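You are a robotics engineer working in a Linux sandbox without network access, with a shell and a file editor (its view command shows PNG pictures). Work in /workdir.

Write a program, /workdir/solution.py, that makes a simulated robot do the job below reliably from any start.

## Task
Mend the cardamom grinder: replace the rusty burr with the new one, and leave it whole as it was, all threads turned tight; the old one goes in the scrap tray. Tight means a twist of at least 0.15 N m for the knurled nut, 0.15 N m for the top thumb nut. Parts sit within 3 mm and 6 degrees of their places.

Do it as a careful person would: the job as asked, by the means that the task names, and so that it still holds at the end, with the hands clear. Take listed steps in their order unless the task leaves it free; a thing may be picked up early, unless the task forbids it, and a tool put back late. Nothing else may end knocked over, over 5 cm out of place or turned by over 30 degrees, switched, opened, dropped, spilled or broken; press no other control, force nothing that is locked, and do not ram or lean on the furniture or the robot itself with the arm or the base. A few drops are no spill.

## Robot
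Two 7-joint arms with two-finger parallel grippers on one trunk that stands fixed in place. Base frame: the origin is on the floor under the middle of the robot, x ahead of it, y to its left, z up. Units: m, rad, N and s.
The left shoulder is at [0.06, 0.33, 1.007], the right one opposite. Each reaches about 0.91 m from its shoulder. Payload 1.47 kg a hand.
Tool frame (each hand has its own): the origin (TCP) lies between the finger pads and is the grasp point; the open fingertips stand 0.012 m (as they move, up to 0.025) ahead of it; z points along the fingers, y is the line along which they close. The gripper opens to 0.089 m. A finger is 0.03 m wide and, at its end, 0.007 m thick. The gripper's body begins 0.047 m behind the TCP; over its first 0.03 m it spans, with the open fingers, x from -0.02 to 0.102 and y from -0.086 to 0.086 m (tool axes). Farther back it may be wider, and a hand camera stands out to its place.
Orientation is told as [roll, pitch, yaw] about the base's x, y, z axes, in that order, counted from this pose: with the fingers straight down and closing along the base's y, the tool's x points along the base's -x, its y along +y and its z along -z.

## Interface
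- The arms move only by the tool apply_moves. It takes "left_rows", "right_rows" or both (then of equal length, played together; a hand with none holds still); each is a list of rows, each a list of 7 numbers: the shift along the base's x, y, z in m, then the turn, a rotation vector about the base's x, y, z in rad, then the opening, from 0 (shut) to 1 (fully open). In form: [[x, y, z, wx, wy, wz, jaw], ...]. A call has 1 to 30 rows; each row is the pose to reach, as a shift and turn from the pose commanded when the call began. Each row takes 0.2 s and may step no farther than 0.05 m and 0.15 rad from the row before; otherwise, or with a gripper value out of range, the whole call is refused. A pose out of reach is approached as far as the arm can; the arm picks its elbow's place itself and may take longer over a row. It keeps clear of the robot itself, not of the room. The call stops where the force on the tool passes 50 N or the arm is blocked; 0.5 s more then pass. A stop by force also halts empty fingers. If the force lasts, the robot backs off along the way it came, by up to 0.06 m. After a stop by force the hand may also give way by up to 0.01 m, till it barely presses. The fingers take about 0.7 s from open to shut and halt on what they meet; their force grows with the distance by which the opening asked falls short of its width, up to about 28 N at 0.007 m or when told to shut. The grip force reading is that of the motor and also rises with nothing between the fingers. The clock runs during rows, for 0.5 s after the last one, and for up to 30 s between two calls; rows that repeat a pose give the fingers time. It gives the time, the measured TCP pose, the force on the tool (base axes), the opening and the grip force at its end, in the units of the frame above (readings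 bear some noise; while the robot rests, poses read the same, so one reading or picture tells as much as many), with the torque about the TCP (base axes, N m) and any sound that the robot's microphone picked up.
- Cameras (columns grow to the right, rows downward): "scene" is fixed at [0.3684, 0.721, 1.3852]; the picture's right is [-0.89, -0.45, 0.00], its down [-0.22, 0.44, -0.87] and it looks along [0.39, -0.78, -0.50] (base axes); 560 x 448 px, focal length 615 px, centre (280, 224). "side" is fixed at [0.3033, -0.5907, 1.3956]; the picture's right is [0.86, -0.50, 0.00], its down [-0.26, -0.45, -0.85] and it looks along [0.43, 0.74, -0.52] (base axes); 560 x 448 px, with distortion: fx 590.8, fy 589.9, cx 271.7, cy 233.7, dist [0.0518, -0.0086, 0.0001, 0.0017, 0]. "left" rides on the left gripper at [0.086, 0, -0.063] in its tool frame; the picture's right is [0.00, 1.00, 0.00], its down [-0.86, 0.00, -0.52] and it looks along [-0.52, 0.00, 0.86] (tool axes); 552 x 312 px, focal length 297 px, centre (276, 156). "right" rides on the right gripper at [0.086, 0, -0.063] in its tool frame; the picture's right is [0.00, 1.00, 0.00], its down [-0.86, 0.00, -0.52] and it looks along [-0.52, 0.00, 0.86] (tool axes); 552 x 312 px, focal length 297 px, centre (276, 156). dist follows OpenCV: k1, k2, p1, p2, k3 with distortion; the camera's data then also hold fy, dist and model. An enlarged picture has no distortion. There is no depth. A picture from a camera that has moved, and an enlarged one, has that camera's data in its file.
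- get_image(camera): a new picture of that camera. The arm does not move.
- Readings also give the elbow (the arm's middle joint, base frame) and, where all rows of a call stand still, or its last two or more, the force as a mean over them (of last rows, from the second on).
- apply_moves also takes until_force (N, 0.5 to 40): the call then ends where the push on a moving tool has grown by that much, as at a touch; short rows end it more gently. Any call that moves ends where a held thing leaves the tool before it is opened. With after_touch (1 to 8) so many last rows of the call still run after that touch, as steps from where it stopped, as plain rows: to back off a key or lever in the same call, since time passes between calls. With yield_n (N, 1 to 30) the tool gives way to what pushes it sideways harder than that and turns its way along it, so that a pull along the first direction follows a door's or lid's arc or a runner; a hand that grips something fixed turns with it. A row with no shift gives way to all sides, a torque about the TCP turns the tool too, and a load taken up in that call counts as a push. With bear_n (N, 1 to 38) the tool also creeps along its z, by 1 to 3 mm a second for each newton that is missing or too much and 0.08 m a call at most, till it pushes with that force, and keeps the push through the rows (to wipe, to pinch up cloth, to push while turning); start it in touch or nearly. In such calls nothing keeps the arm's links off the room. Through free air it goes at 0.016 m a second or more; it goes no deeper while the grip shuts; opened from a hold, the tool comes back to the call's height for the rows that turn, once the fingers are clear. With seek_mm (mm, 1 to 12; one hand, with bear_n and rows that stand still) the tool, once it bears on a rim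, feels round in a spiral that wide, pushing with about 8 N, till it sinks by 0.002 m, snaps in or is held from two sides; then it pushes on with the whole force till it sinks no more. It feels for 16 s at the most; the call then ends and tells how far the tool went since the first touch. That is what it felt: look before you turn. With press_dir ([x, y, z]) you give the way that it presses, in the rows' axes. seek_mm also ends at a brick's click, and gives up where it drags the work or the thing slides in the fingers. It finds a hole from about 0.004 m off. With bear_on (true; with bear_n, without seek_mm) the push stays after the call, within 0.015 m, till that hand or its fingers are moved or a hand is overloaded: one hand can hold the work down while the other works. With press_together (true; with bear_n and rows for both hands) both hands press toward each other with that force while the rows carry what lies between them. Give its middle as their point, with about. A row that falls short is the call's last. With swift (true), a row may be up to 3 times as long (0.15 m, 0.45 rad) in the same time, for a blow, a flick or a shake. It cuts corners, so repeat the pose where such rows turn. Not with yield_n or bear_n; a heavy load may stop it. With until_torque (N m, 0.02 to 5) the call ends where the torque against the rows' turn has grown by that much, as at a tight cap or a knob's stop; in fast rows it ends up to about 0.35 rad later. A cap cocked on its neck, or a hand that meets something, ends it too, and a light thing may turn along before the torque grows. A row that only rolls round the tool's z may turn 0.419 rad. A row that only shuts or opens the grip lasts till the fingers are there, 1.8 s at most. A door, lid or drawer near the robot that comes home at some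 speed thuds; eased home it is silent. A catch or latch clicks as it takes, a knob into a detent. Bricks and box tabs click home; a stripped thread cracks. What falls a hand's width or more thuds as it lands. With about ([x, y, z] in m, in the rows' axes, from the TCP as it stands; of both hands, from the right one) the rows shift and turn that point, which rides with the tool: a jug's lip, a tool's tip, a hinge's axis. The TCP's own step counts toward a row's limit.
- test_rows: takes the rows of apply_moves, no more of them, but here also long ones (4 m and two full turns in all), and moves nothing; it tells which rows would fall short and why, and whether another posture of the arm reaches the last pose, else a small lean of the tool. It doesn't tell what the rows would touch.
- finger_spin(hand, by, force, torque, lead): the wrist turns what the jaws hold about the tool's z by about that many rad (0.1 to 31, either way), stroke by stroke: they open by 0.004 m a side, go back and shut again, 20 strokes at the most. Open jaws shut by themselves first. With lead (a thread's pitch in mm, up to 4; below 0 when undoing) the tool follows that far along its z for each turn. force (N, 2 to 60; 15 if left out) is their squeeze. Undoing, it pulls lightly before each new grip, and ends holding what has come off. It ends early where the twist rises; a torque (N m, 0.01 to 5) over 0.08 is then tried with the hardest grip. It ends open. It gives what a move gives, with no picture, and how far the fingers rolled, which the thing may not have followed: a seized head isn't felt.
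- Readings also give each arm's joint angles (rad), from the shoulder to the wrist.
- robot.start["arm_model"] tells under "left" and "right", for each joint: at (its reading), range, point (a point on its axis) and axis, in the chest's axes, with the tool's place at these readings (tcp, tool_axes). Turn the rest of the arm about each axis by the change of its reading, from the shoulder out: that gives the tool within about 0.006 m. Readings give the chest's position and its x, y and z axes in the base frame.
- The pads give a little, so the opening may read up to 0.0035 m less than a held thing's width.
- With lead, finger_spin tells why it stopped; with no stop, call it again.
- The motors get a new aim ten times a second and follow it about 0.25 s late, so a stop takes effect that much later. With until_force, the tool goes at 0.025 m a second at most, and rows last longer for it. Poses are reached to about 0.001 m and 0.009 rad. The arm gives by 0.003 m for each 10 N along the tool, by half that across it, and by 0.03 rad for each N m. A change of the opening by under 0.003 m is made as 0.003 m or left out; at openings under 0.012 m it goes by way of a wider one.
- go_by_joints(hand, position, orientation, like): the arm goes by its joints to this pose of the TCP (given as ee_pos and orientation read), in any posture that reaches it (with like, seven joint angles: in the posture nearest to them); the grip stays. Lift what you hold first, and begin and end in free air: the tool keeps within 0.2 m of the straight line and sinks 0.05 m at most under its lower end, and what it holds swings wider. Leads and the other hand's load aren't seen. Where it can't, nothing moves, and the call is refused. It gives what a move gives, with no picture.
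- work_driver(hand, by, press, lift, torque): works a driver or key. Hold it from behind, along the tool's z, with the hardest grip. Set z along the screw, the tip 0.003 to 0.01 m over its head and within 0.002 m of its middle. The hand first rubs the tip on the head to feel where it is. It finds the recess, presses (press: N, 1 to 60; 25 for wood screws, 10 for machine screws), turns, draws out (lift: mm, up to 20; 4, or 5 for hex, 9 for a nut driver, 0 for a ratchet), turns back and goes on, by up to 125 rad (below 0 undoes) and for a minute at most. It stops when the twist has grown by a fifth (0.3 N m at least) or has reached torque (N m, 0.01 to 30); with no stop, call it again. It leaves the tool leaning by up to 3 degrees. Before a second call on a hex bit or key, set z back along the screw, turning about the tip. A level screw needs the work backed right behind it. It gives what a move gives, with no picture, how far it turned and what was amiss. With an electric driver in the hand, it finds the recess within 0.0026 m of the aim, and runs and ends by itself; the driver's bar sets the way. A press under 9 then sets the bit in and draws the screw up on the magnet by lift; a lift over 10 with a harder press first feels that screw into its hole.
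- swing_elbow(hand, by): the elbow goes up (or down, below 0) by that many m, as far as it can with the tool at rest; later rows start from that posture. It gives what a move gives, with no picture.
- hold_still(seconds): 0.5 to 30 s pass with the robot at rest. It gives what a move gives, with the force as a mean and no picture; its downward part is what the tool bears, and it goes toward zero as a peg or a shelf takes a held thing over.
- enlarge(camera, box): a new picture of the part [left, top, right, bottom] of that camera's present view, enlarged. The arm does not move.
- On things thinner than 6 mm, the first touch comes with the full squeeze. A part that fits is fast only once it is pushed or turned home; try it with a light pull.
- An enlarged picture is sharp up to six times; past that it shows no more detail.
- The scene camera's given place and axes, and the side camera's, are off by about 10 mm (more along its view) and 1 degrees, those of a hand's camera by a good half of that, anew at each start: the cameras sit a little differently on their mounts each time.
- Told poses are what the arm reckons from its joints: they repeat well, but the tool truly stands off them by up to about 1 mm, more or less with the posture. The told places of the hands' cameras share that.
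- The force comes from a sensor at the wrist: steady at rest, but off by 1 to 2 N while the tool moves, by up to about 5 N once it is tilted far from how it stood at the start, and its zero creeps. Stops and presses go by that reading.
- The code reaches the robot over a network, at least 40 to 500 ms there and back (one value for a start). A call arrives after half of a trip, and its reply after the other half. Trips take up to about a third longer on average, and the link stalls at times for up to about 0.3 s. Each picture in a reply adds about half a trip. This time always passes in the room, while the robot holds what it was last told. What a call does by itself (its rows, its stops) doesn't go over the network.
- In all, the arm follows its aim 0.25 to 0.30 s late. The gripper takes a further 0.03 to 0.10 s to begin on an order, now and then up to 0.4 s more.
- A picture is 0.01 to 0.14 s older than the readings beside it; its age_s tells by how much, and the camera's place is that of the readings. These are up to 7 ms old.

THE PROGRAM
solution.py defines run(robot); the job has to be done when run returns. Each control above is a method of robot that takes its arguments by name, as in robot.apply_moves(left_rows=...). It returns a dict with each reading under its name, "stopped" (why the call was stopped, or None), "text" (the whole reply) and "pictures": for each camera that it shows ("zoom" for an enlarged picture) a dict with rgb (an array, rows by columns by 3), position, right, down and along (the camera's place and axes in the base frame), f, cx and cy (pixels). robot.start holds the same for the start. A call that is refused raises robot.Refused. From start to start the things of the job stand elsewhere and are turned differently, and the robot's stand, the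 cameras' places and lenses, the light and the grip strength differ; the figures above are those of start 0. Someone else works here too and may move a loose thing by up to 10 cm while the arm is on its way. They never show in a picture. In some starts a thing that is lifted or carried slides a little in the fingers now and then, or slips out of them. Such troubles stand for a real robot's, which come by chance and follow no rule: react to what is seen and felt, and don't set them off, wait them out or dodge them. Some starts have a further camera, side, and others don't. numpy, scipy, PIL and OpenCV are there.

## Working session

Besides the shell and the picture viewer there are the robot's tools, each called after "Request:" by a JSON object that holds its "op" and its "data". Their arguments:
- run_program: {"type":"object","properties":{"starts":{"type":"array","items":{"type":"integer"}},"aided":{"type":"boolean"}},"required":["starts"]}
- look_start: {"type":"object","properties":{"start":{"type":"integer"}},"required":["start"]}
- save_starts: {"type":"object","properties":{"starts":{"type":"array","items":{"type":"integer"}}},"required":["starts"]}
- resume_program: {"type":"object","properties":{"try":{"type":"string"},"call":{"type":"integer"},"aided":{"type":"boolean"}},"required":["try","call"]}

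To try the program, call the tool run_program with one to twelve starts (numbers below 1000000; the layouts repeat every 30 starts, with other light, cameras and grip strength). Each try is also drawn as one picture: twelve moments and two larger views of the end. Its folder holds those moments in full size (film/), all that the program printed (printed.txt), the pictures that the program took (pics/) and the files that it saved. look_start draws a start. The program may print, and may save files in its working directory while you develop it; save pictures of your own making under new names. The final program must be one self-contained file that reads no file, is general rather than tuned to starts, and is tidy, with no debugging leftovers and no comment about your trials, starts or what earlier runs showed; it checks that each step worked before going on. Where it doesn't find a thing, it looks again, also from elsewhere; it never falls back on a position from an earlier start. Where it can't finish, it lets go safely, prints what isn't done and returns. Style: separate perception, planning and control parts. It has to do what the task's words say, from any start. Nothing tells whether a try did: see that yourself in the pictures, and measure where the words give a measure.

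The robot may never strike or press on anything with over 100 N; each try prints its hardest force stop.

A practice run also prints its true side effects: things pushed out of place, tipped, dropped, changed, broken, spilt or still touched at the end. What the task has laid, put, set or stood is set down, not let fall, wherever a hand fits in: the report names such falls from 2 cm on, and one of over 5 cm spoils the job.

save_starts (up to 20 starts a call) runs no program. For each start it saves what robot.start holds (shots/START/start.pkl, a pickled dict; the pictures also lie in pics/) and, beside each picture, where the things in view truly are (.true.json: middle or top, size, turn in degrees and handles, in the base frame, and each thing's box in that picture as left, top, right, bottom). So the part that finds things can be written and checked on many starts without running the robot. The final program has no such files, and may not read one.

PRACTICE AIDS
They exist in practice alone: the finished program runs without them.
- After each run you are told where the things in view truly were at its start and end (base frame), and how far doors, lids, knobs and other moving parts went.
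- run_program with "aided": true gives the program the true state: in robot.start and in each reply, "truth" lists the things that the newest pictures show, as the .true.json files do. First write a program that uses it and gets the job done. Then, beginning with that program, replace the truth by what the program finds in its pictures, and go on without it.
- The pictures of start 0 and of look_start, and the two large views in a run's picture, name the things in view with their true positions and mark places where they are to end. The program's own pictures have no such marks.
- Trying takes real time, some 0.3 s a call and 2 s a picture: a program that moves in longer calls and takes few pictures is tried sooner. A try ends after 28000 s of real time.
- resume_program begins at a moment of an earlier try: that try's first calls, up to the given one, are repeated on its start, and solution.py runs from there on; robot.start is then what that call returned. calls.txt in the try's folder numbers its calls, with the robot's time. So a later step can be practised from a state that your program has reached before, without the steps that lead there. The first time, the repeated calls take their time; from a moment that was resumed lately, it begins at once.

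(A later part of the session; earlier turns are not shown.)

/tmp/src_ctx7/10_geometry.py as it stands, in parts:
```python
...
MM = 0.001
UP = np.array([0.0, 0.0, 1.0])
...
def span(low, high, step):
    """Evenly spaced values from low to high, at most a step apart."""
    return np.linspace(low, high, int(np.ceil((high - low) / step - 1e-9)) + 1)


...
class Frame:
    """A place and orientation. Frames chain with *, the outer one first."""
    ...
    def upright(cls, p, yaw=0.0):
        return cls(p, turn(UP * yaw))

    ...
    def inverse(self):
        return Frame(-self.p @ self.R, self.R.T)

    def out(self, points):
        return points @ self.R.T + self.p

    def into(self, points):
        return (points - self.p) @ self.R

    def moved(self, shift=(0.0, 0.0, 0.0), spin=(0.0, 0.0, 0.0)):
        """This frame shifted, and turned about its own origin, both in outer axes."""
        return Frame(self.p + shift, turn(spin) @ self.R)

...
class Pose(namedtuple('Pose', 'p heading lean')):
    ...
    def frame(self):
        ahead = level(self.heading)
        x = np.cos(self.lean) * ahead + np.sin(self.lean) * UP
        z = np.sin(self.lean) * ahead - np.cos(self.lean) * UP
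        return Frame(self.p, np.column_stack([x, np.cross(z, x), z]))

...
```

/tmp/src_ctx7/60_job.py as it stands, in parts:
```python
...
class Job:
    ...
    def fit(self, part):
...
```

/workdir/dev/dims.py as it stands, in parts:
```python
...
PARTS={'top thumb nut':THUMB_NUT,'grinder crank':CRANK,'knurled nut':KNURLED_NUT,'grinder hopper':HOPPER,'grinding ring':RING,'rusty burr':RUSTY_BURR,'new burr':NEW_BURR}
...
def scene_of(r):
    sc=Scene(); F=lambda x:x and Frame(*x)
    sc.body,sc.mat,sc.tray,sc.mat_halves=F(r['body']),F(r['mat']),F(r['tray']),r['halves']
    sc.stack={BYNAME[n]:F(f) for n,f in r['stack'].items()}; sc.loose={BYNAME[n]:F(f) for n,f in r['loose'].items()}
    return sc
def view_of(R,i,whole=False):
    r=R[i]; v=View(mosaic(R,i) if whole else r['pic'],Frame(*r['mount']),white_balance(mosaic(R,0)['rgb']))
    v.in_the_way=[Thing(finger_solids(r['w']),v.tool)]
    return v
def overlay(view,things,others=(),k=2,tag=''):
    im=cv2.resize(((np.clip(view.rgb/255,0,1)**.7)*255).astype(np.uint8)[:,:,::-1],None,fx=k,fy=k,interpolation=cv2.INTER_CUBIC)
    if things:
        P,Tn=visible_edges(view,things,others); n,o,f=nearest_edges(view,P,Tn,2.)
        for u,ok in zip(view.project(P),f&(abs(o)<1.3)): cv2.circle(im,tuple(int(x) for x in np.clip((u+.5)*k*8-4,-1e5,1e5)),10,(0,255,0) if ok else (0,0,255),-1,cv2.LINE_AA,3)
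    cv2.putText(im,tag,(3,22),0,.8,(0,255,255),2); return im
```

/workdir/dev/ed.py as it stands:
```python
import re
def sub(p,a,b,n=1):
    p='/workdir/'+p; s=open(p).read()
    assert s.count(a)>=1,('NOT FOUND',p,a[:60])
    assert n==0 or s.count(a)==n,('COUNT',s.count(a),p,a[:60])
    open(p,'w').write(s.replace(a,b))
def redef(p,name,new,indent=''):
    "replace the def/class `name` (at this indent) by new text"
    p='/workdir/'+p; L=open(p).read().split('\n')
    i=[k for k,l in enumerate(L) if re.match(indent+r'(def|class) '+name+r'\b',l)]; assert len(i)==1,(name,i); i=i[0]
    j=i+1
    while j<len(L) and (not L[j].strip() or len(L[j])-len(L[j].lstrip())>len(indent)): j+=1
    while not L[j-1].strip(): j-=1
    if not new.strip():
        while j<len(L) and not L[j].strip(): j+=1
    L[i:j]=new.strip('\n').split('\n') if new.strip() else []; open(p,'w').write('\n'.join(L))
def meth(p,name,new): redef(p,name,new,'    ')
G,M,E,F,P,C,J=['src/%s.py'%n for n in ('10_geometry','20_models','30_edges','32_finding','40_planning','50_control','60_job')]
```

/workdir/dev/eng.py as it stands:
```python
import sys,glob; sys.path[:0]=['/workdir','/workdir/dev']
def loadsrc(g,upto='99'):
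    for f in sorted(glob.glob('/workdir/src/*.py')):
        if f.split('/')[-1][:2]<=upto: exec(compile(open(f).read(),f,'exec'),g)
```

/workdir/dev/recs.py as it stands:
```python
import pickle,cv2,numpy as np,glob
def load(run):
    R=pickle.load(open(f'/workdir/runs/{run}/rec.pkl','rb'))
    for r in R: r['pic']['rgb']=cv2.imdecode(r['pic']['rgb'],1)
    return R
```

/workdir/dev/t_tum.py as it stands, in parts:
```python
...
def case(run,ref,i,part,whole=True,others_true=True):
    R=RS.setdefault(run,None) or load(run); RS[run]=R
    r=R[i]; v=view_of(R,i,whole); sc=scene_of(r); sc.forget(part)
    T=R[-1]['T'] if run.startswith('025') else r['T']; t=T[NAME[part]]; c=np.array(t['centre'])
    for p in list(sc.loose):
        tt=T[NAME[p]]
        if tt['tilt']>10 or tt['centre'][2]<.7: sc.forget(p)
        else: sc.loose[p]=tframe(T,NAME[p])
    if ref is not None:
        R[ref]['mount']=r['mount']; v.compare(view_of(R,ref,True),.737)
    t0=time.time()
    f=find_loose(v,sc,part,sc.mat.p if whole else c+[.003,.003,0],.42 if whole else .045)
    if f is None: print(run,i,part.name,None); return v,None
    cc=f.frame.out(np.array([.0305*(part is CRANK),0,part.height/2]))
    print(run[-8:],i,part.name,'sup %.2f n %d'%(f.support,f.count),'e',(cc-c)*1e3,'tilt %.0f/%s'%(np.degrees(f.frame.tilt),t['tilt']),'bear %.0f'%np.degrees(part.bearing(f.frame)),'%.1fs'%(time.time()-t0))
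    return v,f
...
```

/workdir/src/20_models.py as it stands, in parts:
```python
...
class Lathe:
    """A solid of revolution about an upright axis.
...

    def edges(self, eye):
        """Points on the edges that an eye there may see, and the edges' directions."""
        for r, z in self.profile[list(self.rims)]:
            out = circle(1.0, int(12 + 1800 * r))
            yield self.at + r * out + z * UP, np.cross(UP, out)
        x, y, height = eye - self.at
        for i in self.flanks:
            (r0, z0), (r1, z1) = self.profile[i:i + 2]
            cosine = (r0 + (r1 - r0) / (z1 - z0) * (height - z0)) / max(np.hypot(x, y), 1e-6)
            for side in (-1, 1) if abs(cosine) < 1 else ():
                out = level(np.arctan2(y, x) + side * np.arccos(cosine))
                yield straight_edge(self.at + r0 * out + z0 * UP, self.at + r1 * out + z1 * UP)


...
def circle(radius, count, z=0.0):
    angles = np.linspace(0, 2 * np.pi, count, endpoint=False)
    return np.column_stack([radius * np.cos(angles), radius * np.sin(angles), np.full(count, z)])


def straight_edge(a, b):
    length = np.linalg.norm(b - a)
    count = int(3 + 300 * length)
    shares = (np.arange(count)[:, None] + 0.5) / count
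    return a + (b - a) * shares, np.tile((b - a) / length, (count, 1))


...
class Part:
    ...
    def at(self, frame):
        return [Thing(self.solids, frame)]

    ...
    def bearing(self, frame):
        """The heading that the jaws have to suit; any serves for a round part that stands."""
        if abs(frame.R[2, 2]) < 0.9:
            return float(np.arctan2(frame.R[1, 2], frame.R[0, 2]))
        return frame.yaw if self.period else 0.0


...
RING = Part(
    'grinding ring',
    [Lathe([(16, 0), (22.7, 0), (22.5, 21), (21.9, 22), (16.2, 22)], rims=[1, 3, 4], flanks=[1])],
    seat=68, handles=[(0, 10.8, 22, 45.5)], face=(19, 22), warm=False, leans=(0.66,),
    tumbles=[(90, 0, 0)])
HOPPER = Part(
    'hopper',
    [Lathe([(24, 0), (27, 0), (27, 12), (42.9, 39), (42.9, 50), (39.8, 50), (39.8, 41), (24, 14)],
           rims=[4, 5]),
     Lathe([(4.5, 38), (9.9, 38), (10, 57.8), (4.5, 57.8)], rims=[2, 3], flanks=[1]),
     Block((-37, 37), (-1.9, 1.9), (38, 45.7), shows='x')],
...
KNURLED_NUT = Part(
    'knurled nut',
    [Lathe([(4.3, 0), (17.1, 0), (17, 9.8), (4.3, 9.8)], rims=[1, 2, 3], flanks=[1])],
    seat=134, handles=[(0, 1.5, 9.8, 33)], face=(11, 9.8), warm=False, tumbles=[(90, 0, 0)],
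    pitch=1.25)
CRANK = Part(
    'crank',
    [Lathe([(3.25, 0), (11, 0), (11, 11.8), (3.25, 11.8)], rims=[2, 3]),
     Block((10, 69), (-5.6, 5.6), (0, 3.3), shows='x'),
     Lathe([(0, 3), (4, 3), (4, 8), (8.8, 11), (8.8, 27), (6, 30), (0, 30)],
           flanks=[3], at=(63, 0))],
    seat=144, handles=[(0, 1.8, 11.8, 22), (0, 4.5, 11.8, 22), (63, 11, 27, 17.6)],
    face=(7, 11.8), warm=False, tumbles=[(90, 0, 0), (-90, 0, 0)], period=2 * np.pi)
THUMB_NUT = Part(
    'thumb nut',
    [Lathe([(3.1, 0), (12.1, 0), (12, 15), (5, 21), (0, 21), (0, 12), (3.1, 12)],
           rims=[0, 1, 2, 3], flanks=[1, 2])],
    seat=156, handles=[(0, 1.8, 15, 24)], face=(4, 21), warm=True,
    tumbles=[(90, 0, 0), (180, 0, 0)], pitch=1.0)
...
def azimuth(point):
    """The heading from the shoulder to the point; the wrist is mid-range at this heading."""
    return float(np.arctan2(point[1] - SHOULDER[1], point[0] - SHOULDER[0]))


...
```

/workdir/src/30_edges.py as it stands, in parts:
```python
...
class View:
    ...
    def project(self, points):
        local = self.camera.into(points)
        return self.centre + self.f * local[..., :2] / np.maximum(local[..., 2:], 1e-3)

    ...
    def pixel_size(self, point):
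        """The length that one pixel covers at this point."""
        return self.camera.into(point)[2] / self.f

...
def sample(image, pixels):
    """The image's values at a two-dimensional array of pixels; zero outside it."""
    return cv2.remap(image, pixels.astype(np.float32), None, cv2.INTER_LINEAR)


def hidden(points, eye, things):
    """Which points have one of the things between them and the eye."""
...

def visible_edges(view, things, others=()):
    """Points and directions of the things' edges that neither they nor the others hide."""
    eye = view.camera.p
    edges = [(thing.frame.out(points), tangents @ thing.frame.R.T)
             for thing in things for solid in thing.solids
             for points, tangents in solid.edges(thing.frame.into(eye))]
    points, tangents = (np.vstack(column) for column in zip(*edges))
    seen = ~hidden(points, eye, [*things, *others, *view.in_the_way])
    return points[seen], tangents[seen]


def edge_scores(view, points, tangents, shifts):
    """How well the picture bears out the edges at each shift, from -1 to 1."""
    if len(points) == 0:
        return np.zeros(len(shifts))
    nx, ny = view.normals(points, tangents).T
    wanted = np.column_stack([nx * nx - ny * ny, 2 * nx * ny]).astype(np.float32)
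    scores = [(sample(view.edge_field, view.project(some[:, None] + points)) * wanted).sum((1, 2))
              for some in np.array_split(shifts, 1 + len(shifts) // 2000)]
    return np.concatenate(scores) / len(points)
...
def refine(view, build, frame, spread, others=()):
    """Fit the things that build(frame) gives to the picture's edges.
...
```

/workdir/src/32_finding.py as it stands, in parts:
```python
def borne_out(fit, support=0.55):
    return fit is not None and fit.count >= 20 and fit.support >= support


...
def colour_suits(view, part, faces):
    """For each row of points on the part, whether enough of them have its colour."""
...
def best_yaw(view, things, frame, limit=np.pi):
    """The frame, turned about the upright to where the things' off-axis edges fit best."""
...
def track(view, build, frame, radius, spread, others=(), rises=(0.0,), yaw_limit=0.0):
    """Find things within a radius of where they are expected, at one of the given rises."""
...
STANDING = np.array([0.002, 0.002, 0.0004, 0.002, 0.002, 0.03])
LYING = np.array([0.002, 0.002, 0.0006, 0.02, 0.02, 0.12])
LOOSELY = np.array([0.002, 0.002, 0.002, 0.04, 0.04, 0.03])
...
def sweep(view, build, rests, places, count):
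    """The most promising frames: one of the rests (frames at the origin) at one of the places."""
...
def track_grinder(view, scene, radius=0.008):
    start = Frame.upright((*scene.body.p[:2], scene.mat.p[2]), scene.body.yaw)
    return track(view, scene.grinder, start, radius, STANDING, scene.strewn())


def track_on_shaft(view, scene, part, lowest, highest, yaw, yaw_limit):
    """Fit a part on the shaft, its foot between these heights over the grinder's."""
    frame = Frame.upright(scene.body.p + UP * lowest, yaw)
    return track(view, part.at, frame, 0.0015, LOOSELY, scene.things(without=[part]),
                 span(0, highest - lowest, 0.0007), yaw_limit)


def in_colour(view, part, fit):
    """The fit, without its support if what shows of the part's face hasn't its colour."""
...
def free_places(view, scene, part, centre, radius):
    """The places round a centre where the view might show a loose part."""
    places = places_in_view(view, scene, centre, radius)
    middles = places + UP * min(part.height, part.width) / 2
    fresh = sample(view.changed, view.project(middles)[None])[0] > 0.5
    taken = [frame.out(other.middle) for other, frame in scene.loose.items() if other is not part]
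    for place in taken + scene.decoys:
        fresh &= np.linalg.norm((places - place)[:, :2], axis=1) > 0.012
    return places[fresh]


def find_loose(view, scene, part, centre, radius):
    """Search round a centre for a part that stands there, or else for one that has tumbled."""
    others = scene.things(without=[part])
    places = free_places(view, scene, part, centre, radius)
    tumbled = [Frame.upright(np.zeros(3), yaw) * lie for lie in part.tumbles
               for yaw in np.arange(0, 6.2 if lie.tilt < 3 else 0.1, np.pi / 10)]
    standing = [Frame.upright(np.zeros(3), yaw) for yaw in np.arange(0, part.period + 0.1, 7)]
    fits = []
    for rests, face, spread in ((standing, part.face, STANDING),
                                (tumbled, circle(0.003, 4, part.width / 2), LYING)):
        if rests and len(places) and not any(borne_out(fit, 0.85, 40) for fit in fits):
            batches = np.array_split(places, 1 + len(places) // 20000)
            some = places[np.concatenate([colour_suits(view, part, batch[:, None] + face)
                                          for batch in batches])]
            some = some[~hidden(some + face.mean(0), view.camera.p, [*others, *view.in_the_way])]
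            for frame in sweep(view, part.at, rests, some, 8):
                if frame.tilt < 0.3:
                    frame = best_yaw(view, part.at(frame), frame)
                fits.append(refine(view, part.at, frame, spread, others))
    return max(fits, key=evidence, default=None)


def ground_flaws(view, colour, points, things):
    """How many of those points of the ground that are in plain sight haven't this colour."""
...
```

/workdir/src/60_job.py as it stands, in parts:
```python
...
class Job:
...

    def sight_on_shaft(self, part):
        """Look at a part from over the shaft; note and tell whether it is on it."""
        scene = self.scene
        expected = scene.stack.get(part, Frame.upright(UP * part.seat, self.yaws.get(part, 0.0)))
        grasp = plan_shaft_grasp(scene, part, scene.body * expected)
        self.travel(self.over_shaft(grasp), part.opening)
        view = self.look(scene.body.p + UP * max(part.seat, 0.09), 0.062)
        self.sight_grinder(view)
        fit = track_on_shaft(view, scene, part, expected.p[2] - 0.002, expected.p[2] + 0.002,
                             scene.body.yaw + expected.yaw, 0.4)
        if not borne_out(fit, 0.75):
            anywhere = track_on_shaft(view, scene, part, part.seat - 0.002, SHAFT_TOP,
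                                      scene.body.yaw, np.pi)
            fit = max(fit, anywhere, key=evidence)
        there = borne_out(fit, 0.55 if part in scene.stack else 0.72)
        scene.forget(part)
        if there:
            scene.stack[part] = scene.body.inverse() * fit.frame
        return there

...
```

View /tmp/a.png

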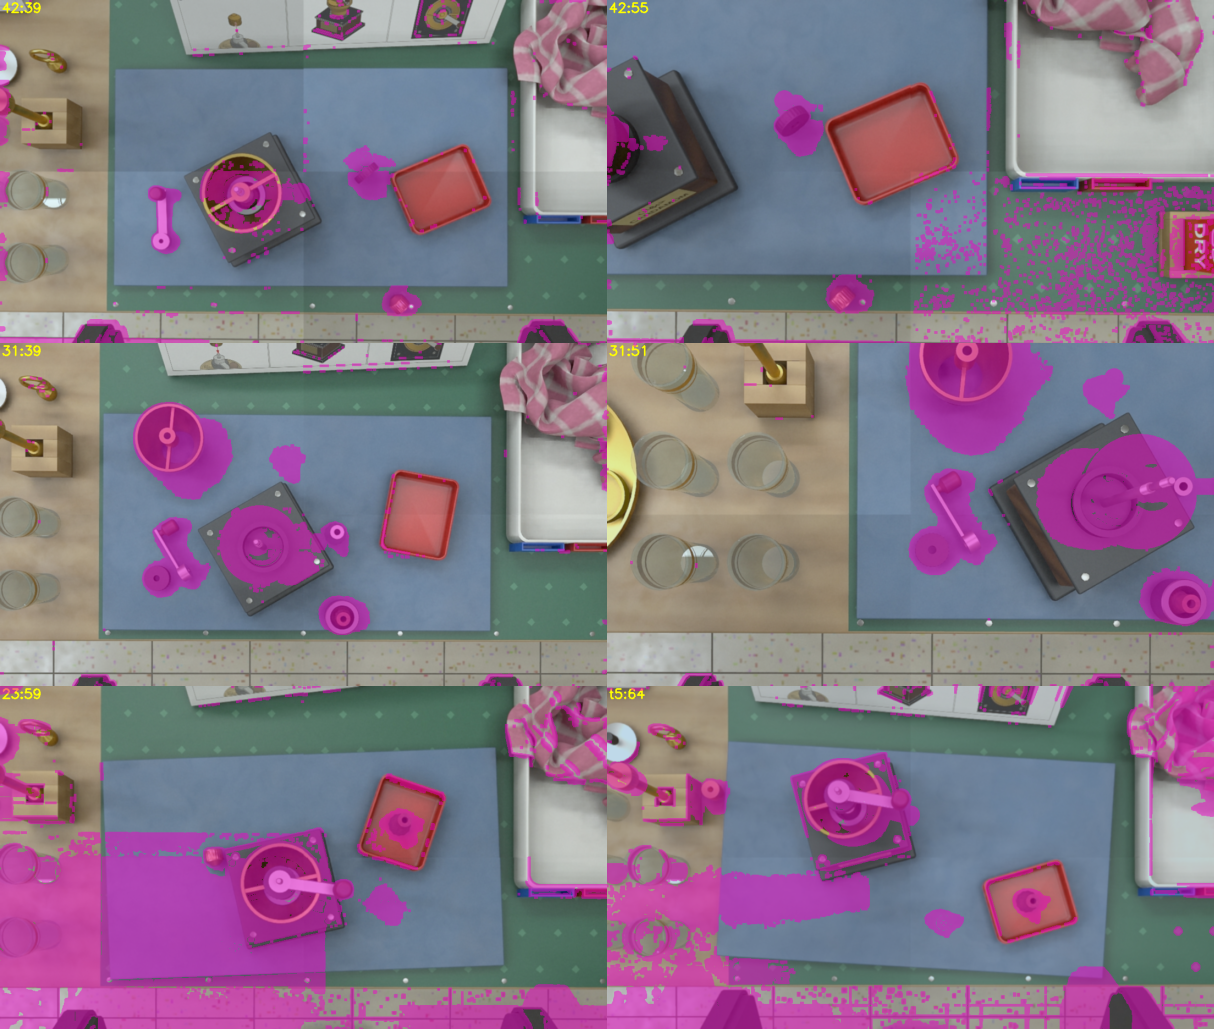

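```bash
cd /workdir && python3 - <<'E'
import sys; sys.path.insert(0,'dev')
from ed import *
redef(F,'borne_out','''
def borne_out(fit, support=0.55, count=20):
    return fit is not None and fit.count >= count and fit.support >= support
''')
sub(F,"""    fresh = sample(view.changed, view.project(middles)[None])[0] > 0.5
""","""    columns, rows = np.clip(view.project(middles), 0, view.size - 1).astype(int).T
    fresh = view.changed[rows, columns] > 0
""")
sub(F,"""    standing = [Frame.upright(np.zeros(3), yaw) for yaw in np.arange(0, part.period + 0.1, 7)]
""","""    standing = [Frame.upright(np.zeros(3), azimuth(centre))]
""")
E
cd dev; python3 t_tum.py
```

```text
_start42 39 thumb nut sup 0.74 n 82 e [-0.82 -1.01 -3.68] tilt 180/87 bear 0 0.5s
_start42 55 thumb nut sup 0.55 n 86 e [-2.59 -0.88 -3.7 ] tilt 0/87 bear 0 0.5s
_start42 59 thumb nut sup 0.62 n 86 e [-2.86 -1.01 -3.66] tilt 0/87 bear 0 0.4s
_start42 60 thumb nut sup 0.59 n 79 e [-1.34 -0.64 -3.65] tilt 180/87 bear 0 0.4s
_start42 39 knurled nut sup 0.75 n 81 e [ 0.56  0.36 -1.33] tilt 90/90 bear 40 0.7s
_start42 43 knurled nut sup 0.89 n 75 e [ 0.23  1.09 -1.35] tilt 89/90 bear -140 0.7s
_start42 47 knurled nut sup 0.81 n 94 e [ 0.2  -0.13 -1.22] tilt 89/90 bear -140 0.7s
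_start42 55 knurled nut sup 0.93 n 75 e [ 0.   -0.09 -1.29] tilt 89/90 bear 40 0.6s
_start42 63 knurled nut sup 0.84 n 74 e [ 0.36 -0.23 -1.37] tilt 90/90 bear -140 0.4s
_start42 64 knurled nut sup 0.88 n 93 e [ 0.18  0.23 -1.39] tilt 90/90 bear 40 0.4s
_start31 39 crank sup 1.00 n 28 e [  40.63 -163.32   -0.1 ] tilt 90/90 bear 121 2.1s
_start31 51 crank sup 0.59 n 78 e [   1.35 -151.31   68.24] tilt 90/90 bear -163 3.4s
_start31 59 crank sup 0.57 n 99 e [-1.78 -0.1   0.08] tilt 90/90 bear -55 1.2s
_start31 60 crank sup 0.72 n 100 e [-1.17 -1.04  0.11] tilt 89/90 bear -56 1.1s
_start23 59 thumb nut sup 0.66 n 77 e [ 166.89 -529.02  -11.95] tilt 89/88 bear -146 1.5s
_start23 63 thumb nut sup 0.61 n 107 e [ 83.98 249.93 -11.99] tilt 89/88 bear -2 6.2s
_start23 71 thumb nut sup 0.52 n 23 e [-12.07 -92.74  66.36] tilt 0/88 bear 0 5.0s
3_start5 64 thumb nut sup 0.80 n 83 e [ 1.89  0.91 -0.44] tilt 180/180 bear 0 1.5s
3_start5 68 thumb nut sup 0.71 n 82 e [ 1.06  0.91 -0.43] tilt 180/180 bear 0 5.4s
3_start5 76 thumb nut sup 0.76 n 82 e [ 1.54  0.52 -0.44] tilt 179/180 bear 0 4.6s
_start31 39 thumb nut sup 0.53 n 74 e [ 381.21 -537.93  736.31] tilt 90/86 bear -24 0.6s
_start31 51 thumb nut sup 0.50 n 68 e [ 360.13 -533.91  736.33] tilt 90/86 bear 165 0.7s
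_start42 39 new burr sup 0.78 n 55 e [  154.08 -1802.4    722.95] tilt 100/100 bear 1 0.5s
_start42 55 new burr sup 0.85 n 55 e [  153.4  -1925.44   722.92] tilt 100/100 bear 0 0.6s
```

View /tmp/a.png

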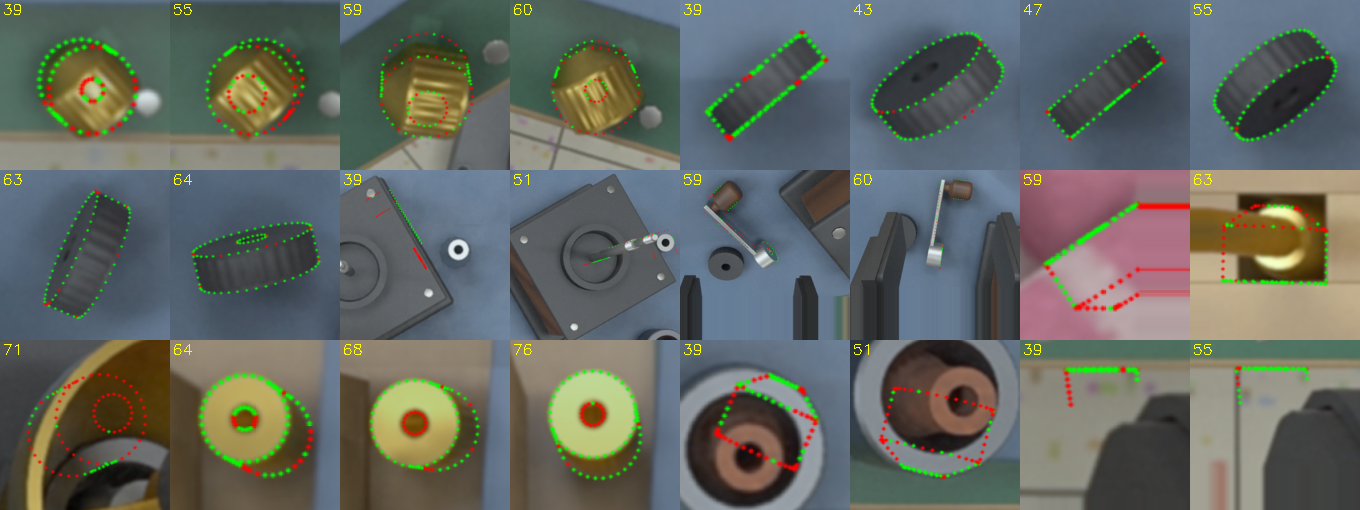

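```bash
cd /workdir && python3 - <<'E'
import sys; sys.path.insert(0,'dev')
from ed import *
sub(M,"""    [Lathe([(3.1, 0), (12.1, 0), (12, 15), (5, 21), (0, 21), (0, 12), (3.1, 12)],
           rims=[0, 1, 2, 3], flanks=[1, 2])],""","""    [Lathe([(0, 0), (12.1, 0), (12, 15), (5, 21), (0, 21)], rims=[1, 2, 3], flanks=[1, 2])],""")
E
cd dev; cat > t_lie.py <<'E'
from dims import *
NAME={v:k for k,v in PARTS.items()}
ims=[]
for run,i,part,whole in (('025_start42',59,THUMB_NUT,0),('025_start42',60,THUMB_NUT,0),('025_start42',55,THUMB_NUT,1),('023_start23',59,THUMB_NUT,1),('025_start31',59,CRANK,0),('025_start31',60,CRANK,0),('025_start31',51,CRANK,1),('025_start31',39,CRANK,1)):
    R=load(run); v=view_of(R,i,whole); t=(R[-1] if run.startswith('025') else R[i])['T'][NAME[part]]; c=np.array(t['centre'])
    fits=[]
    for lie in part.tumbles[:2 if part is CRANK else 1]:
        for yaw in np.arange(0,6.28,.15):
            f=Frame.upright(np.zeros(3),yaw)*lie; f=f.moved(c-f.out(np.array([.0305*(part is CRANK),0,part.height/2])))
            fits.append(refine(v,part.at,f,LYING))
    f=max(fits,key=evidence); print(run,i,f.support,f.count,np.degrees(part.bearing(f.frame)))
    im=overlay(v,part.at(f.frame),k=3); u=(v.project(c)*3); h=int(3*max(.02,part.radius*.7)/v.pixel_size(f.frame.p))
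    ims.append(cv2.resize(cv2.getRectSubPix(im,(2*h,2*h),(float(u[0]),float(u[1]))),(330,330),interpolation=cv2.INTER_AREA))
cv2.imwrite('/tmp/a.png',np.vstack([np.hstack(ims[k:k+4]) for k in (0,4)]))
E
python3 t_lie.py
```

```text
025_start42 59 0.6867469879518072 83 44.483222309609424
025_start42 60 0.75 84 43.872685973899785
025_start42 55 0.717391304347826 92 46.14525820063943
023_start23 59 0.6744186046511628 86 -169.64518406784745
025_start31 59 0.40404040404040403 99 -56.890734628222155
025_start31 60 0.72 100 -56.1839843441017
025_start31 51 0.6153846153846154 52 -55.91309463574724
025_start31 39 0.6530612244897959 98 -58.73480808104999
```

View /tmp/a.png

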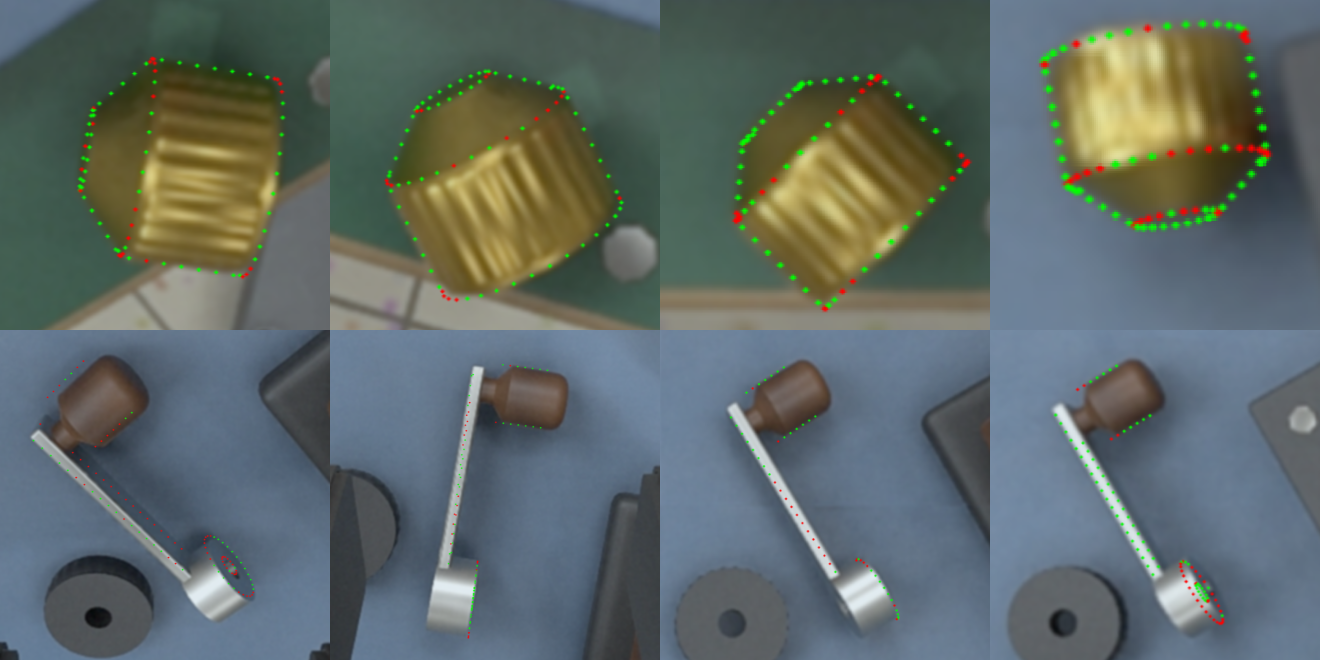

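```bash
cd /workdir && python3 - <<'E'
import sys; sys.path.insert(0,'dev')
from ed import *
sub(M,"rims=[1, 2, 3], flanks=[1, 2])],","rims=[1, 2, 3], flanks=[1])],")
sub(M,'''    def edges(self, eye):
        """Points on the edges that an eye there may see, and the edges' directions."""
        for r, z in self.profile[list(self.rims)]:
''','''    def edges(self, eye, every=False):
        """Points on the edges that show, or on every edge, and the edges' directions."""
        radii, heights = self.profile.T
        rims = np.flatnonzero(radii) if every else list(self.rims)
        flanks = np.flatnonzero(np.diff(heights) > 0) if every else self.flanks
        for r, z in self.profile[rims]:
''')
sub(M,"        for i in self.flanks:\n","        for i in flanks:\n")
sub(M,'''    def edges(self, eye):
        (x0, y0, _), (x1, y1, z) = self.low, self.high
        sides = {'x': [((x0, y, z), (x1, y, z)) for y in (y0, y1)],
                 'y': [((x, y0, z), (x, y1, z)) for x in (x0, x1)]}
        for axis in self.shows:
            for a, b in sides[axis]:
                yield straight_edge(np.array(a), np.array(b))
''','''    def edges(self, eye, every=False):
        (x0, y0, z0), (x1, y1, z1) = self.low, self.high
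        for z in (z0, z1) if every else (z1,):
            sides = {'x': [((x0, y, z), (x1, y, z)) for y in (y0, y1)],
                     'y': [((x, y0, z), (x, y1, z)) for x in (x0, x1)]}
            for axis in self.shows:
                for a, b in sides[axis]:
                    yield straight_edge(np.array(a), np.array(b))
''')
sub(M,"(4, 8), (8.8, 11), (8.8, 27), (6, 30), (0, 30)],\n           flanks=[3]","(4, 8), (8.8, 13), (8.8, 27), (6, 30), (0, 30)],\n           flanks=[3]")
redef(E,'visible_edges','''
def visible_edges(view, things, others=()):
    """Points and directions of the things' edges that neither they nor the others hide.

    A part that has tumbled is known by its outline alone.
    """
    eye, tumbled = view.camera.p, things[0].frame.tilt > 0.8
    edges = [(thing.frame.out(points), tangents @ thing.frame.R.T)
             for thing in things for solid in thing.solids
             for points, tangents in solid.edges(thing.frame.into(eye), every=tumbled)]
    points, tangents = (np.vstack(column) for column in zip(*edges))
    seen = ~hidden(points, eye, [*things, *others, *view.in_the_way])
    if tumbled:
        aside = np.cross(points - eye, tangents)
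        aside *= 1.5 * MM / (np.linalg.norm(aside, axis=1, keepdims=True) + 1e-12)
        behind = points + 0.3 * (points - eye)
        seen &= ~(hidden(behind + aside, eye, things) & hidden(behind - aside, eye, things))
    return points[seen], tangents[seen]
''')
redef(F,'find_loose','''
def find_loose(view, scene, part, centre, radius):
    """Search round a centre for a part that stands there, or else for one that has tumbled."""
    others = scene.things(without=[part])
    places = free_places(view, scene, part, centre, radius)
    fits = []
    for lie in (Frame(), *part.tumbles):
        if len(places) == 0 or any(borne_out(fit, 0.9, 50) for fit in fits):
            break
        standing = lie.tilt == 0
        face = part.face if standing else circle(0.003, 4, lie.out(part.middle)[2])
        batches = np.array_split(places, 1 + len(places) // 20000)
        some = places[np.concatenate([colour_suits(view, part, batch[:, None] + face)
                                      for batch in batches])]
        some = some[~hidden(some + face.mean(0), view.camera.p, [*others, *view.in_the_way])]
        yaws = [azimuth(centre)] if abs(lie.R[2, 2]) > 0.9 else np.arange(0, 6.2, np.pi / 14)
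        rests = [Frame.upright(np.zeros(3), yaw) * lie for yaw in yaws]
        for frame in sweep(view, part.at, rests, some, 8):
            if standing:
                frame = best_yaw(view, part.at(frame), frame)
            fits.append(refine(view, part.at, frame, STANDING if standing else LYING, others))
    return max(fits, key=evidence, default=None)
''')
E
cd dev; python3 t_tum.py
```

```text
_start42 39 thumb nut sup 0.81 n 67 e [ 0.02 -0.12 -2.07] tilt 90/87 bear 43 0.8s
_start42 55 thumb nut sup 0.78 n 73 e [-1.   -0.45 -2.05] tilt 90/87 bear 43 0.8s
_start42 59 thumb nut sup 0.62 n 86 e [-2.86 -1.01 -3.66] tilt 0/87 bear 0 0.7s
_start42 60 thumb nut sup 0.81 n 72 e [-0.66  0.24 -1.99] tilt 89/87 bear 44 0.7s
_start42 39 knurled nut sup 0.82 n 94 e [ 0.48  0.34 -1.32] tilt 90/90 bear -140 1.1s
_start42 43 knurled nut sup 0.88 n 59 e [ 0.23  1.08 -1.45] tilt 91/90 bear 40 0.9s
_start42 47 knurled nut sup 0.82 n 94 e [ 0.2  -0.13 -1.22] tilt 89/90 bear -140 0.9s
_start42 55 knurled nut sup 0.93 n 59 e [ 0.04 -0.06 -1.41] tilt 90/90 bear -140 0.9s
_start42 63 knurled nut sup 0.83 n 58 e [ 0.32 -0.26 -1.41] tilt 90/90 bear -140 0.6s
_start42 64 knurled nut sup 0.91 n 58 e [ 0.13  0.19 -1.4 ] tilt 90/90 bear -140 0.6s
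_start31 39 crank sup 0.54 n 165 e [-1.25 -1.27  0.1 ] tilt 90/90 bear -63 5.1s
_start31 51 crank sup 0.51 n 165 e [-1.74 -0.41  0.37] tilt 90/90 bear -63 7.1s
_start31 59 crank sup 0.41 n 157 e [-0.91  1.38  0.77] tilt 90/90 bear -65 2.5s
_start31 60 crank sup 0.48 n 50 e [ -5.27 -60.02   0.04] tilt 90/90 bear -66 2.4s
_start23 59 thumb nut sup 0.70 n 73 e [ 4.15 -0.4  -0.16] tilt 90/88 bear -171 2.2s
_start23 63 thumb nut sup 0.70 n 57 e [ 86.34 254.03 -12.03] tilt 90/88 bear -87 7.5s
_start23 71 thumb nut sup 0.73 n 71 e [ 1.48 -0.7  -0.11] tilt 90/88 bear -169 6.3s
3_start5 64 thumb nut sup 0.85 n 54 e [ 1.99  1.   -0.46] tilt 180/180 bear 0 2.3s
3_start5 68 thumb nut sup 0.85 n 54 e [ 1.03  1.03 -0.5 ] tilt 180/180 bear 0 5.6s
3_start5 76 thumb nut sup 0.91 n 55 e [ 1.59  0.49 -0.47] tilt 180/180 bear 0 5.2s
_start31 39 thumb nut sup 0.59 n 29 e [ 630.45 -312.52  736.33] tilt 90/86 bear 37 0.8s
_start31 51 thumb nut sup 0.67 n 55 e [ 488.69 -295.27  734.77] tilt 180/86 bear 0 1.0s
_start42 39 new burr sup 0.66 n 59 e [  330.79 -1310.92   739.6 ] tilt 0/100 bear 0 1.3s
_start42 55 new burr sup 0.71 n 68 e [  152.62 -1515.6    722.98] tilt 100/100 bear 0 1.3s
```

```bash
cd /workdir && python3 - <<'E'
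import sys; sys.path.insert(0,'dev')
from ed import *
sub(E,'''        aside = np.cross(points - eye, tangents)
        aside *= 1.5 * MM / (np.linalg.norm(aside, axis=1, keepdims=True) + 1e-12)
        behind = points + 0.3 * (points - eye)
        seen &= ~(hidden(behind + aside, eye, things) & hidden(behind - aside, eye, things))
''','''        rays = points - eye
        aside = np.cross(rays / np.linalg.norm(rays, axis=1, keepdims=True), tangents)
        left, right = (hidden(points + 0.3 * rays + shift * aside, eye, things)
                       for shift in (-2 * MM, 2 * MM))
        seen &= (left != right) & (np.linalg.norm(aside, axis=1) > 0.6)
''')
sub(F,'''            if standing:
                frame = best_yaw(view, part.at(frame), frame)
            fits.append(refine(view, part.at, frame, STANDING if standing else LYING, others))
''','''            frame = best_yaw(view, part.at(frame), frame, np.pi if standing else 0.2)
            fits.append(track(view, part.at, frame, 0.003, STANDING if standing else LYING, others,
                              yaw_limit=0.1))
''')
E
cd dev; python3 t_tum.py
```

```text
_start42 39 thumb nut sup 0.90 n 41 e [ 0.02 -0.18 -2.05] tilt 90/87 bear 43 0.7s
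_start42 55 thumb nut sup 0.94 n 47 e [-0.97 -0.52 -2.07] tilt 90/87 bear 42 0.6s
_start42 59 thumb nut sup 0.93 n 46 e [-1.08 -0.31 -1.99] tilt 90/87 bear 46 0.5s
_start42 60 thumb nut sup 0.96 n 47 e [-0.67  0.21 -1.89] tilt 89/87 bear 43 0.5s
_start42 39 knurled nut sup 0.92 n 61 e [ 0.48  0.39 -1.32] tilt 90/90 bear 40 0.7s
_start42 43 knurled nut sup 0.95 n 37 e [ 0.22  1.12 -1.28] tilt 89/90 bear -140 0.7s
_start42 47 knurled nut sup 0.90 n 58 e [ 0.54  0.21 -1.24] tilt 89/90 bear 40 0.7s
_start42 55 knurled nut sup 1.00 n 37 e [ 0.06 -0.06 -1.32] tilt 90/90 bear 40 0.8s
_start42 63 knurled nut sup 0.94 n 36 e [ 0.36 -0.28 -1.3 ] tilt 90/90 bear -140 0.5s
_start42 64 knurled nut sup 1.00 n 36 e [ 0.16  0.2  -1.31] tilt 90/90 bear 40 0.5s
_start31 39 crank sup 0.65 n 120 e [-1.2  -1.38  0.12] tilt 90/90 bear -62 5.2s
_start31 51 crank sup 0.68 n 142 e [-0.35 -2.97  0.01] tilt 89/90 bear -58 7.2s
_start31 59 crank sup 0.62 n 115 e [-1.16 -3.32  0.81] tilt 90/90 bear -61 2.6s
_start31 60 crank sup 0.72 n 156 e [-4.66 -4.53 -0.46] tilt 90/90 bear -59 2.5s
_start23 59 thumb nut sup 0.81 n 47 e [ 4.2  -0.37 -0.13] tilt 90/88 bear -171 2.1s
_start23 63 thumb nut sup 0.76 n 46 e [169.53 229.93 -12.17] tilt 90/88 bear 164 6.2s
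_start23 71 thumb nut sup 0.91 n 46 e [ 1.52 -0.72 -0.08] tilt 90/88 bear -168 5.0s
3_start5 64 thumb nut sup 0.82 n 40 e [ 1.94  1.06 -0.49] tilt 180/180 bear 0 2.2s
3_start5 68 thumb nut sup 0.90 n 40 e [ 1.01  1.02 -0.49] tilt 180/180 bear 0 5.9s
3_start5 76 thumb nut sup 0.90 n 41 e [ 1.59  0.45 -0.46] tilt 180/180 bear 0 4.8s
_start31 39 thumb nut sup 0.78 n 27 e [ 614.31 -296.49  736.29] tilt 90/86 bear -52 0.6s
_start31 51 thumb nut sup 0.62 n 34 e [ 383.57 -536.55  736.34] tilt 90/86 bear -1 0.7s
_start42 39 new burr sup 0.59 n 44 e [  268.48 -1320.28   739.61] tilt 180/100 bear 0 0.9s
_start42 55 new burr sup 0.80 n 25 e [  152.27 -1926.1    723.12] tilt 99/100 bear 170 0.9s
```

```bash
cd /workdir/dev; sed -i "s/(('025_start42',59,THUMB_NUT,0),('025_start42',60,THUMB_NUT,0),('025_start42',55,THUMB_NUT,1),('023_start23',59,THUMB_NUT,1),/(/; s/np.arange(0,6.28,.15)/np.arange(0,6.28,.04)/; s/np.vstack(\[np.hstack(ims\[k:k+4\]) for k in (0,4)\])/np.hstack(ims)/; s/k=3); u=(v.project(c)\*3); h=int(3\*/k=1); u=(v.project(c)*1); h=int(1*/" t_lie.py; python3 t_lie.py
```

```text
025_start31 59 0.7521367521367521 117 -59.41697873280831
025_start31 60 0.9166666666666666 156 -58.99550357831626
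025_start31 51 0.7573529411764706 136 -58.8822540717579
025_start31 39 0.8306451612903226 124 -59.408760971346965
```

View /tmp/a.png

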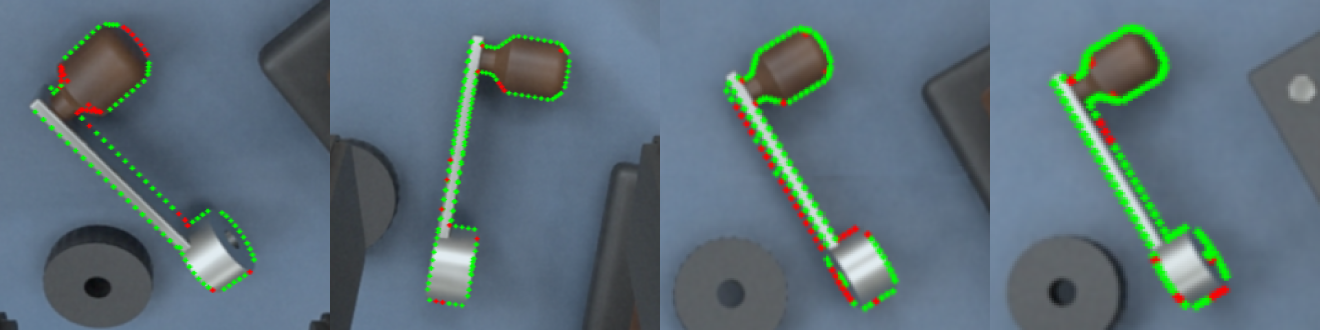

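```bash
cd /workdir && python3 - <<'E'
import sys; sys.path.insert(0,'dev')
from ed import *
sub(F,"""        yaws = [azimuth(centre)] if abs(lie.R[2, 2]) > 0.9 else np.arange(0, 6.2, np.pi / 14)
""","""        yaws = [azimuth(centre)]
        if abs(lie.R[2, 2]) < 0.9:
            yaws = span(-np.pi, np.pi, min(0.22, 0.005 / part.radius))[1:]
""")
sub(F,'''            frame = best_yaw(view, part.at(frame), frame, np.pi if standing else 0.2)
            fits.append(track(view, part.at, frame, 0.003, STANDING if standing else LYING, others,
                              yaw_limit=0.1))
''','''            if standing:
                frame = best_yaw(view, part.at(frame), frame)
            fits.append(refine(view, part.at, frame, STANDING if standing else LYING, others))
''')
sub(M,"tumbles=[(90, 0, 0), (-90, 0, 0)], period=2 * np.pi)","tumbles=[(90, 1.6, -1.6), (-90, 1.6, 1.6)], period=2 * np.pi)")
E
cd dev; python3 -c "
from dims import *
for l in CRANK.tumbles: print(l.R, l.p)"; python3 t_tum.py | grep 'crank\|start23\|39 thumb'
```

```text
[[ 1.    0.04 -0.  ]
 [ 0.   -0.   -1.  ]
 [-0.04  1.   -0.  ]] [0.   0.01 0.01]
[[ 1.   -0.04 -0.  ]
 [-0.   -0.    1.  ]
 [-0.04 -1.   -0.  ]] [ 0.   -0.01  0.01]
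_start42 39 thumb nut sup 0.93 n 41 e [ 0.   -0.21 -2.06] tilt 90/87 bear 43 0.7s
_start31 39 crank sup 0.85 n 123 e [ 0.08 -2.91 -0.61] tilt 90/90 bear -59 9.9s
_start31 51 crank sup 0.71 n 144 e [-0.17 -2.89 -0.57] tilt 89/90 bear -59 14.6s
_start31 59 crank sup 0.75 n 117 e [-0.7 -2.1 -0.9] tilt 89/90 bear -59 4.6s
_start31 60 crank sup 0.76 n 158 e [ 2.16 -0.44 -1.22] tilt 90/90 bear -59 4.7s
_start23 59 thumb nut sup 0.83 n 47 e [ 4.21 -0.3  -0.11] tilt 90/88 bear -173 1.9s
_start23 63 thumb nut sup 0.71 n 45 e [169.56 229.93 -12.1 ] tilt 90/88 bear 162 6.6s
_start23 71 thumb nut sup 0.89 n 46 e [ 1.51 -0.66 -0.1 ] tilt 90/88 bear -169 5.2s
_start31 39 thumb nut sup 0.57 n 40 e [ 491.19 -300.75  736.33] tilt 90/86 bear -70 0.5s
```

```bash
cd /workdir && python3 - <<'E'
import sys; sys.path.insert(0,'dev')
from ed import *
redef(F,'track_on_shaft','''
def track_on_shaft(view, scene, part, lowest, highest, yaw, yaw_limit):
    """Fit a part on the shaft, its foot between these heights over the grinder's."""
    frame = Frame.upright(scene.body.p + UP * lowest, yaw)
    play = 0.002 if part is RING else 0.0002
    return track(view, part.at, frame, 0.75 * play, np.array([play, play, *LOOSELY[2:]]),
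                 scene.things(without=[part]), span(0, highest - lowest, 0.0005), yaw_limit)
''')
E
cd dev; cat > t_shaft.py <<'E'
from dims import *
import glob,os,collections
NAME={v:k for k,v in PARTS.items()}
res=collections.defaultdict(list)
def old(view, scene, part, lowest, highest, yaw, yaw_limit):
    frame = Frame.upright(scene.body.p + UP * lowest, yaw)
    return track(view, part.at, frame, 0.0015, LOOSELY, scene.things(without=[part]), span(0, highest - lowest, 0.0007), yaw_limit)
for run in sys.argv[1:]:
    R=load(run)
    for i,r in enumerate(R):
        if not r['tag'].endswith('sight_on_shaft') or not r['stack']: continue
        sc=scene_of(r); v=view_of(R,i); part=max(sc.stack,key=lambda p:p.seat); t=r['T'][NAME[part]]
        sc.body=track_grinder(v,sc).frame; e=sc.stack[part]
        tz=t['centre'][2]-{CRANK:.015,HOPPER:.029,KNURLED_NUT:.005}.get(part,part.height/2)-.737
        if abs(tz-part.seat)>.01: continue
        row=[]
        for fn in (old,track_on_shaft):
            f=fn(v,sc,part,part.seat-.002,part.seat+.002,sc.body.yaw+e.yaw,.4); q=sc.body.inverse()*f.frame
            row+=[(q.p[2]-tz)*1e3,f.support,np.degrees(q.tilt)]
        res[part.name].append(row)
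for k,v in res.items():
    v=np.array(v); print(k,len(v),'old dz',v[:,0].min().round(1),v[:,0].max().round(1),'sup',v[:,1].min().round(2),'| new dz',v[:,3].min().round(1),v[:,3].max().round(1),'sup',np.sort(v[:,4])[:3],'tilt',v[:,5].max().round(1))
E
python3 t_shaft.py 023_start23 023_start5 025_start0 025_start5 025_start31 025_start42 $(cd ../runs; ls -d 021* 022* 2>/dev/null)
```

```text
thumb nut 18 old dz -1.0 0.8 sup 0.69 | new dz -0.3 0.5 sup [0.63 0.67 0.69] tilt 0.9
crank 10 old dz 3.8 5.8 sup 0.92 | new dz 4.1 5.2 sup [0.89 0.94 0.96] tilt 5.1
knurled nut 25 old dz -0.1 1.3 sup 0.75 | new dz -0.2 1.2 sup [0.74 0.78 0.8 ] tilt 0.8
hopper 12 old dz -0.2 0.3 sup 0.94 | new dz -0.1 0.1 sup [0.94 0.95 0.95] tilt 0.3
rusty burr 10 old dz -0.6 2.8 sup 0.91 | new dz 0.4 2.8 sup [0.91 0.92 0.92] tilt 0.3
new burr 12 old dz 1.7 3.7 sup 0.94 | new dz 0.3 3.6 sup [0.94 0.96 0.98] tilt 0.9
```

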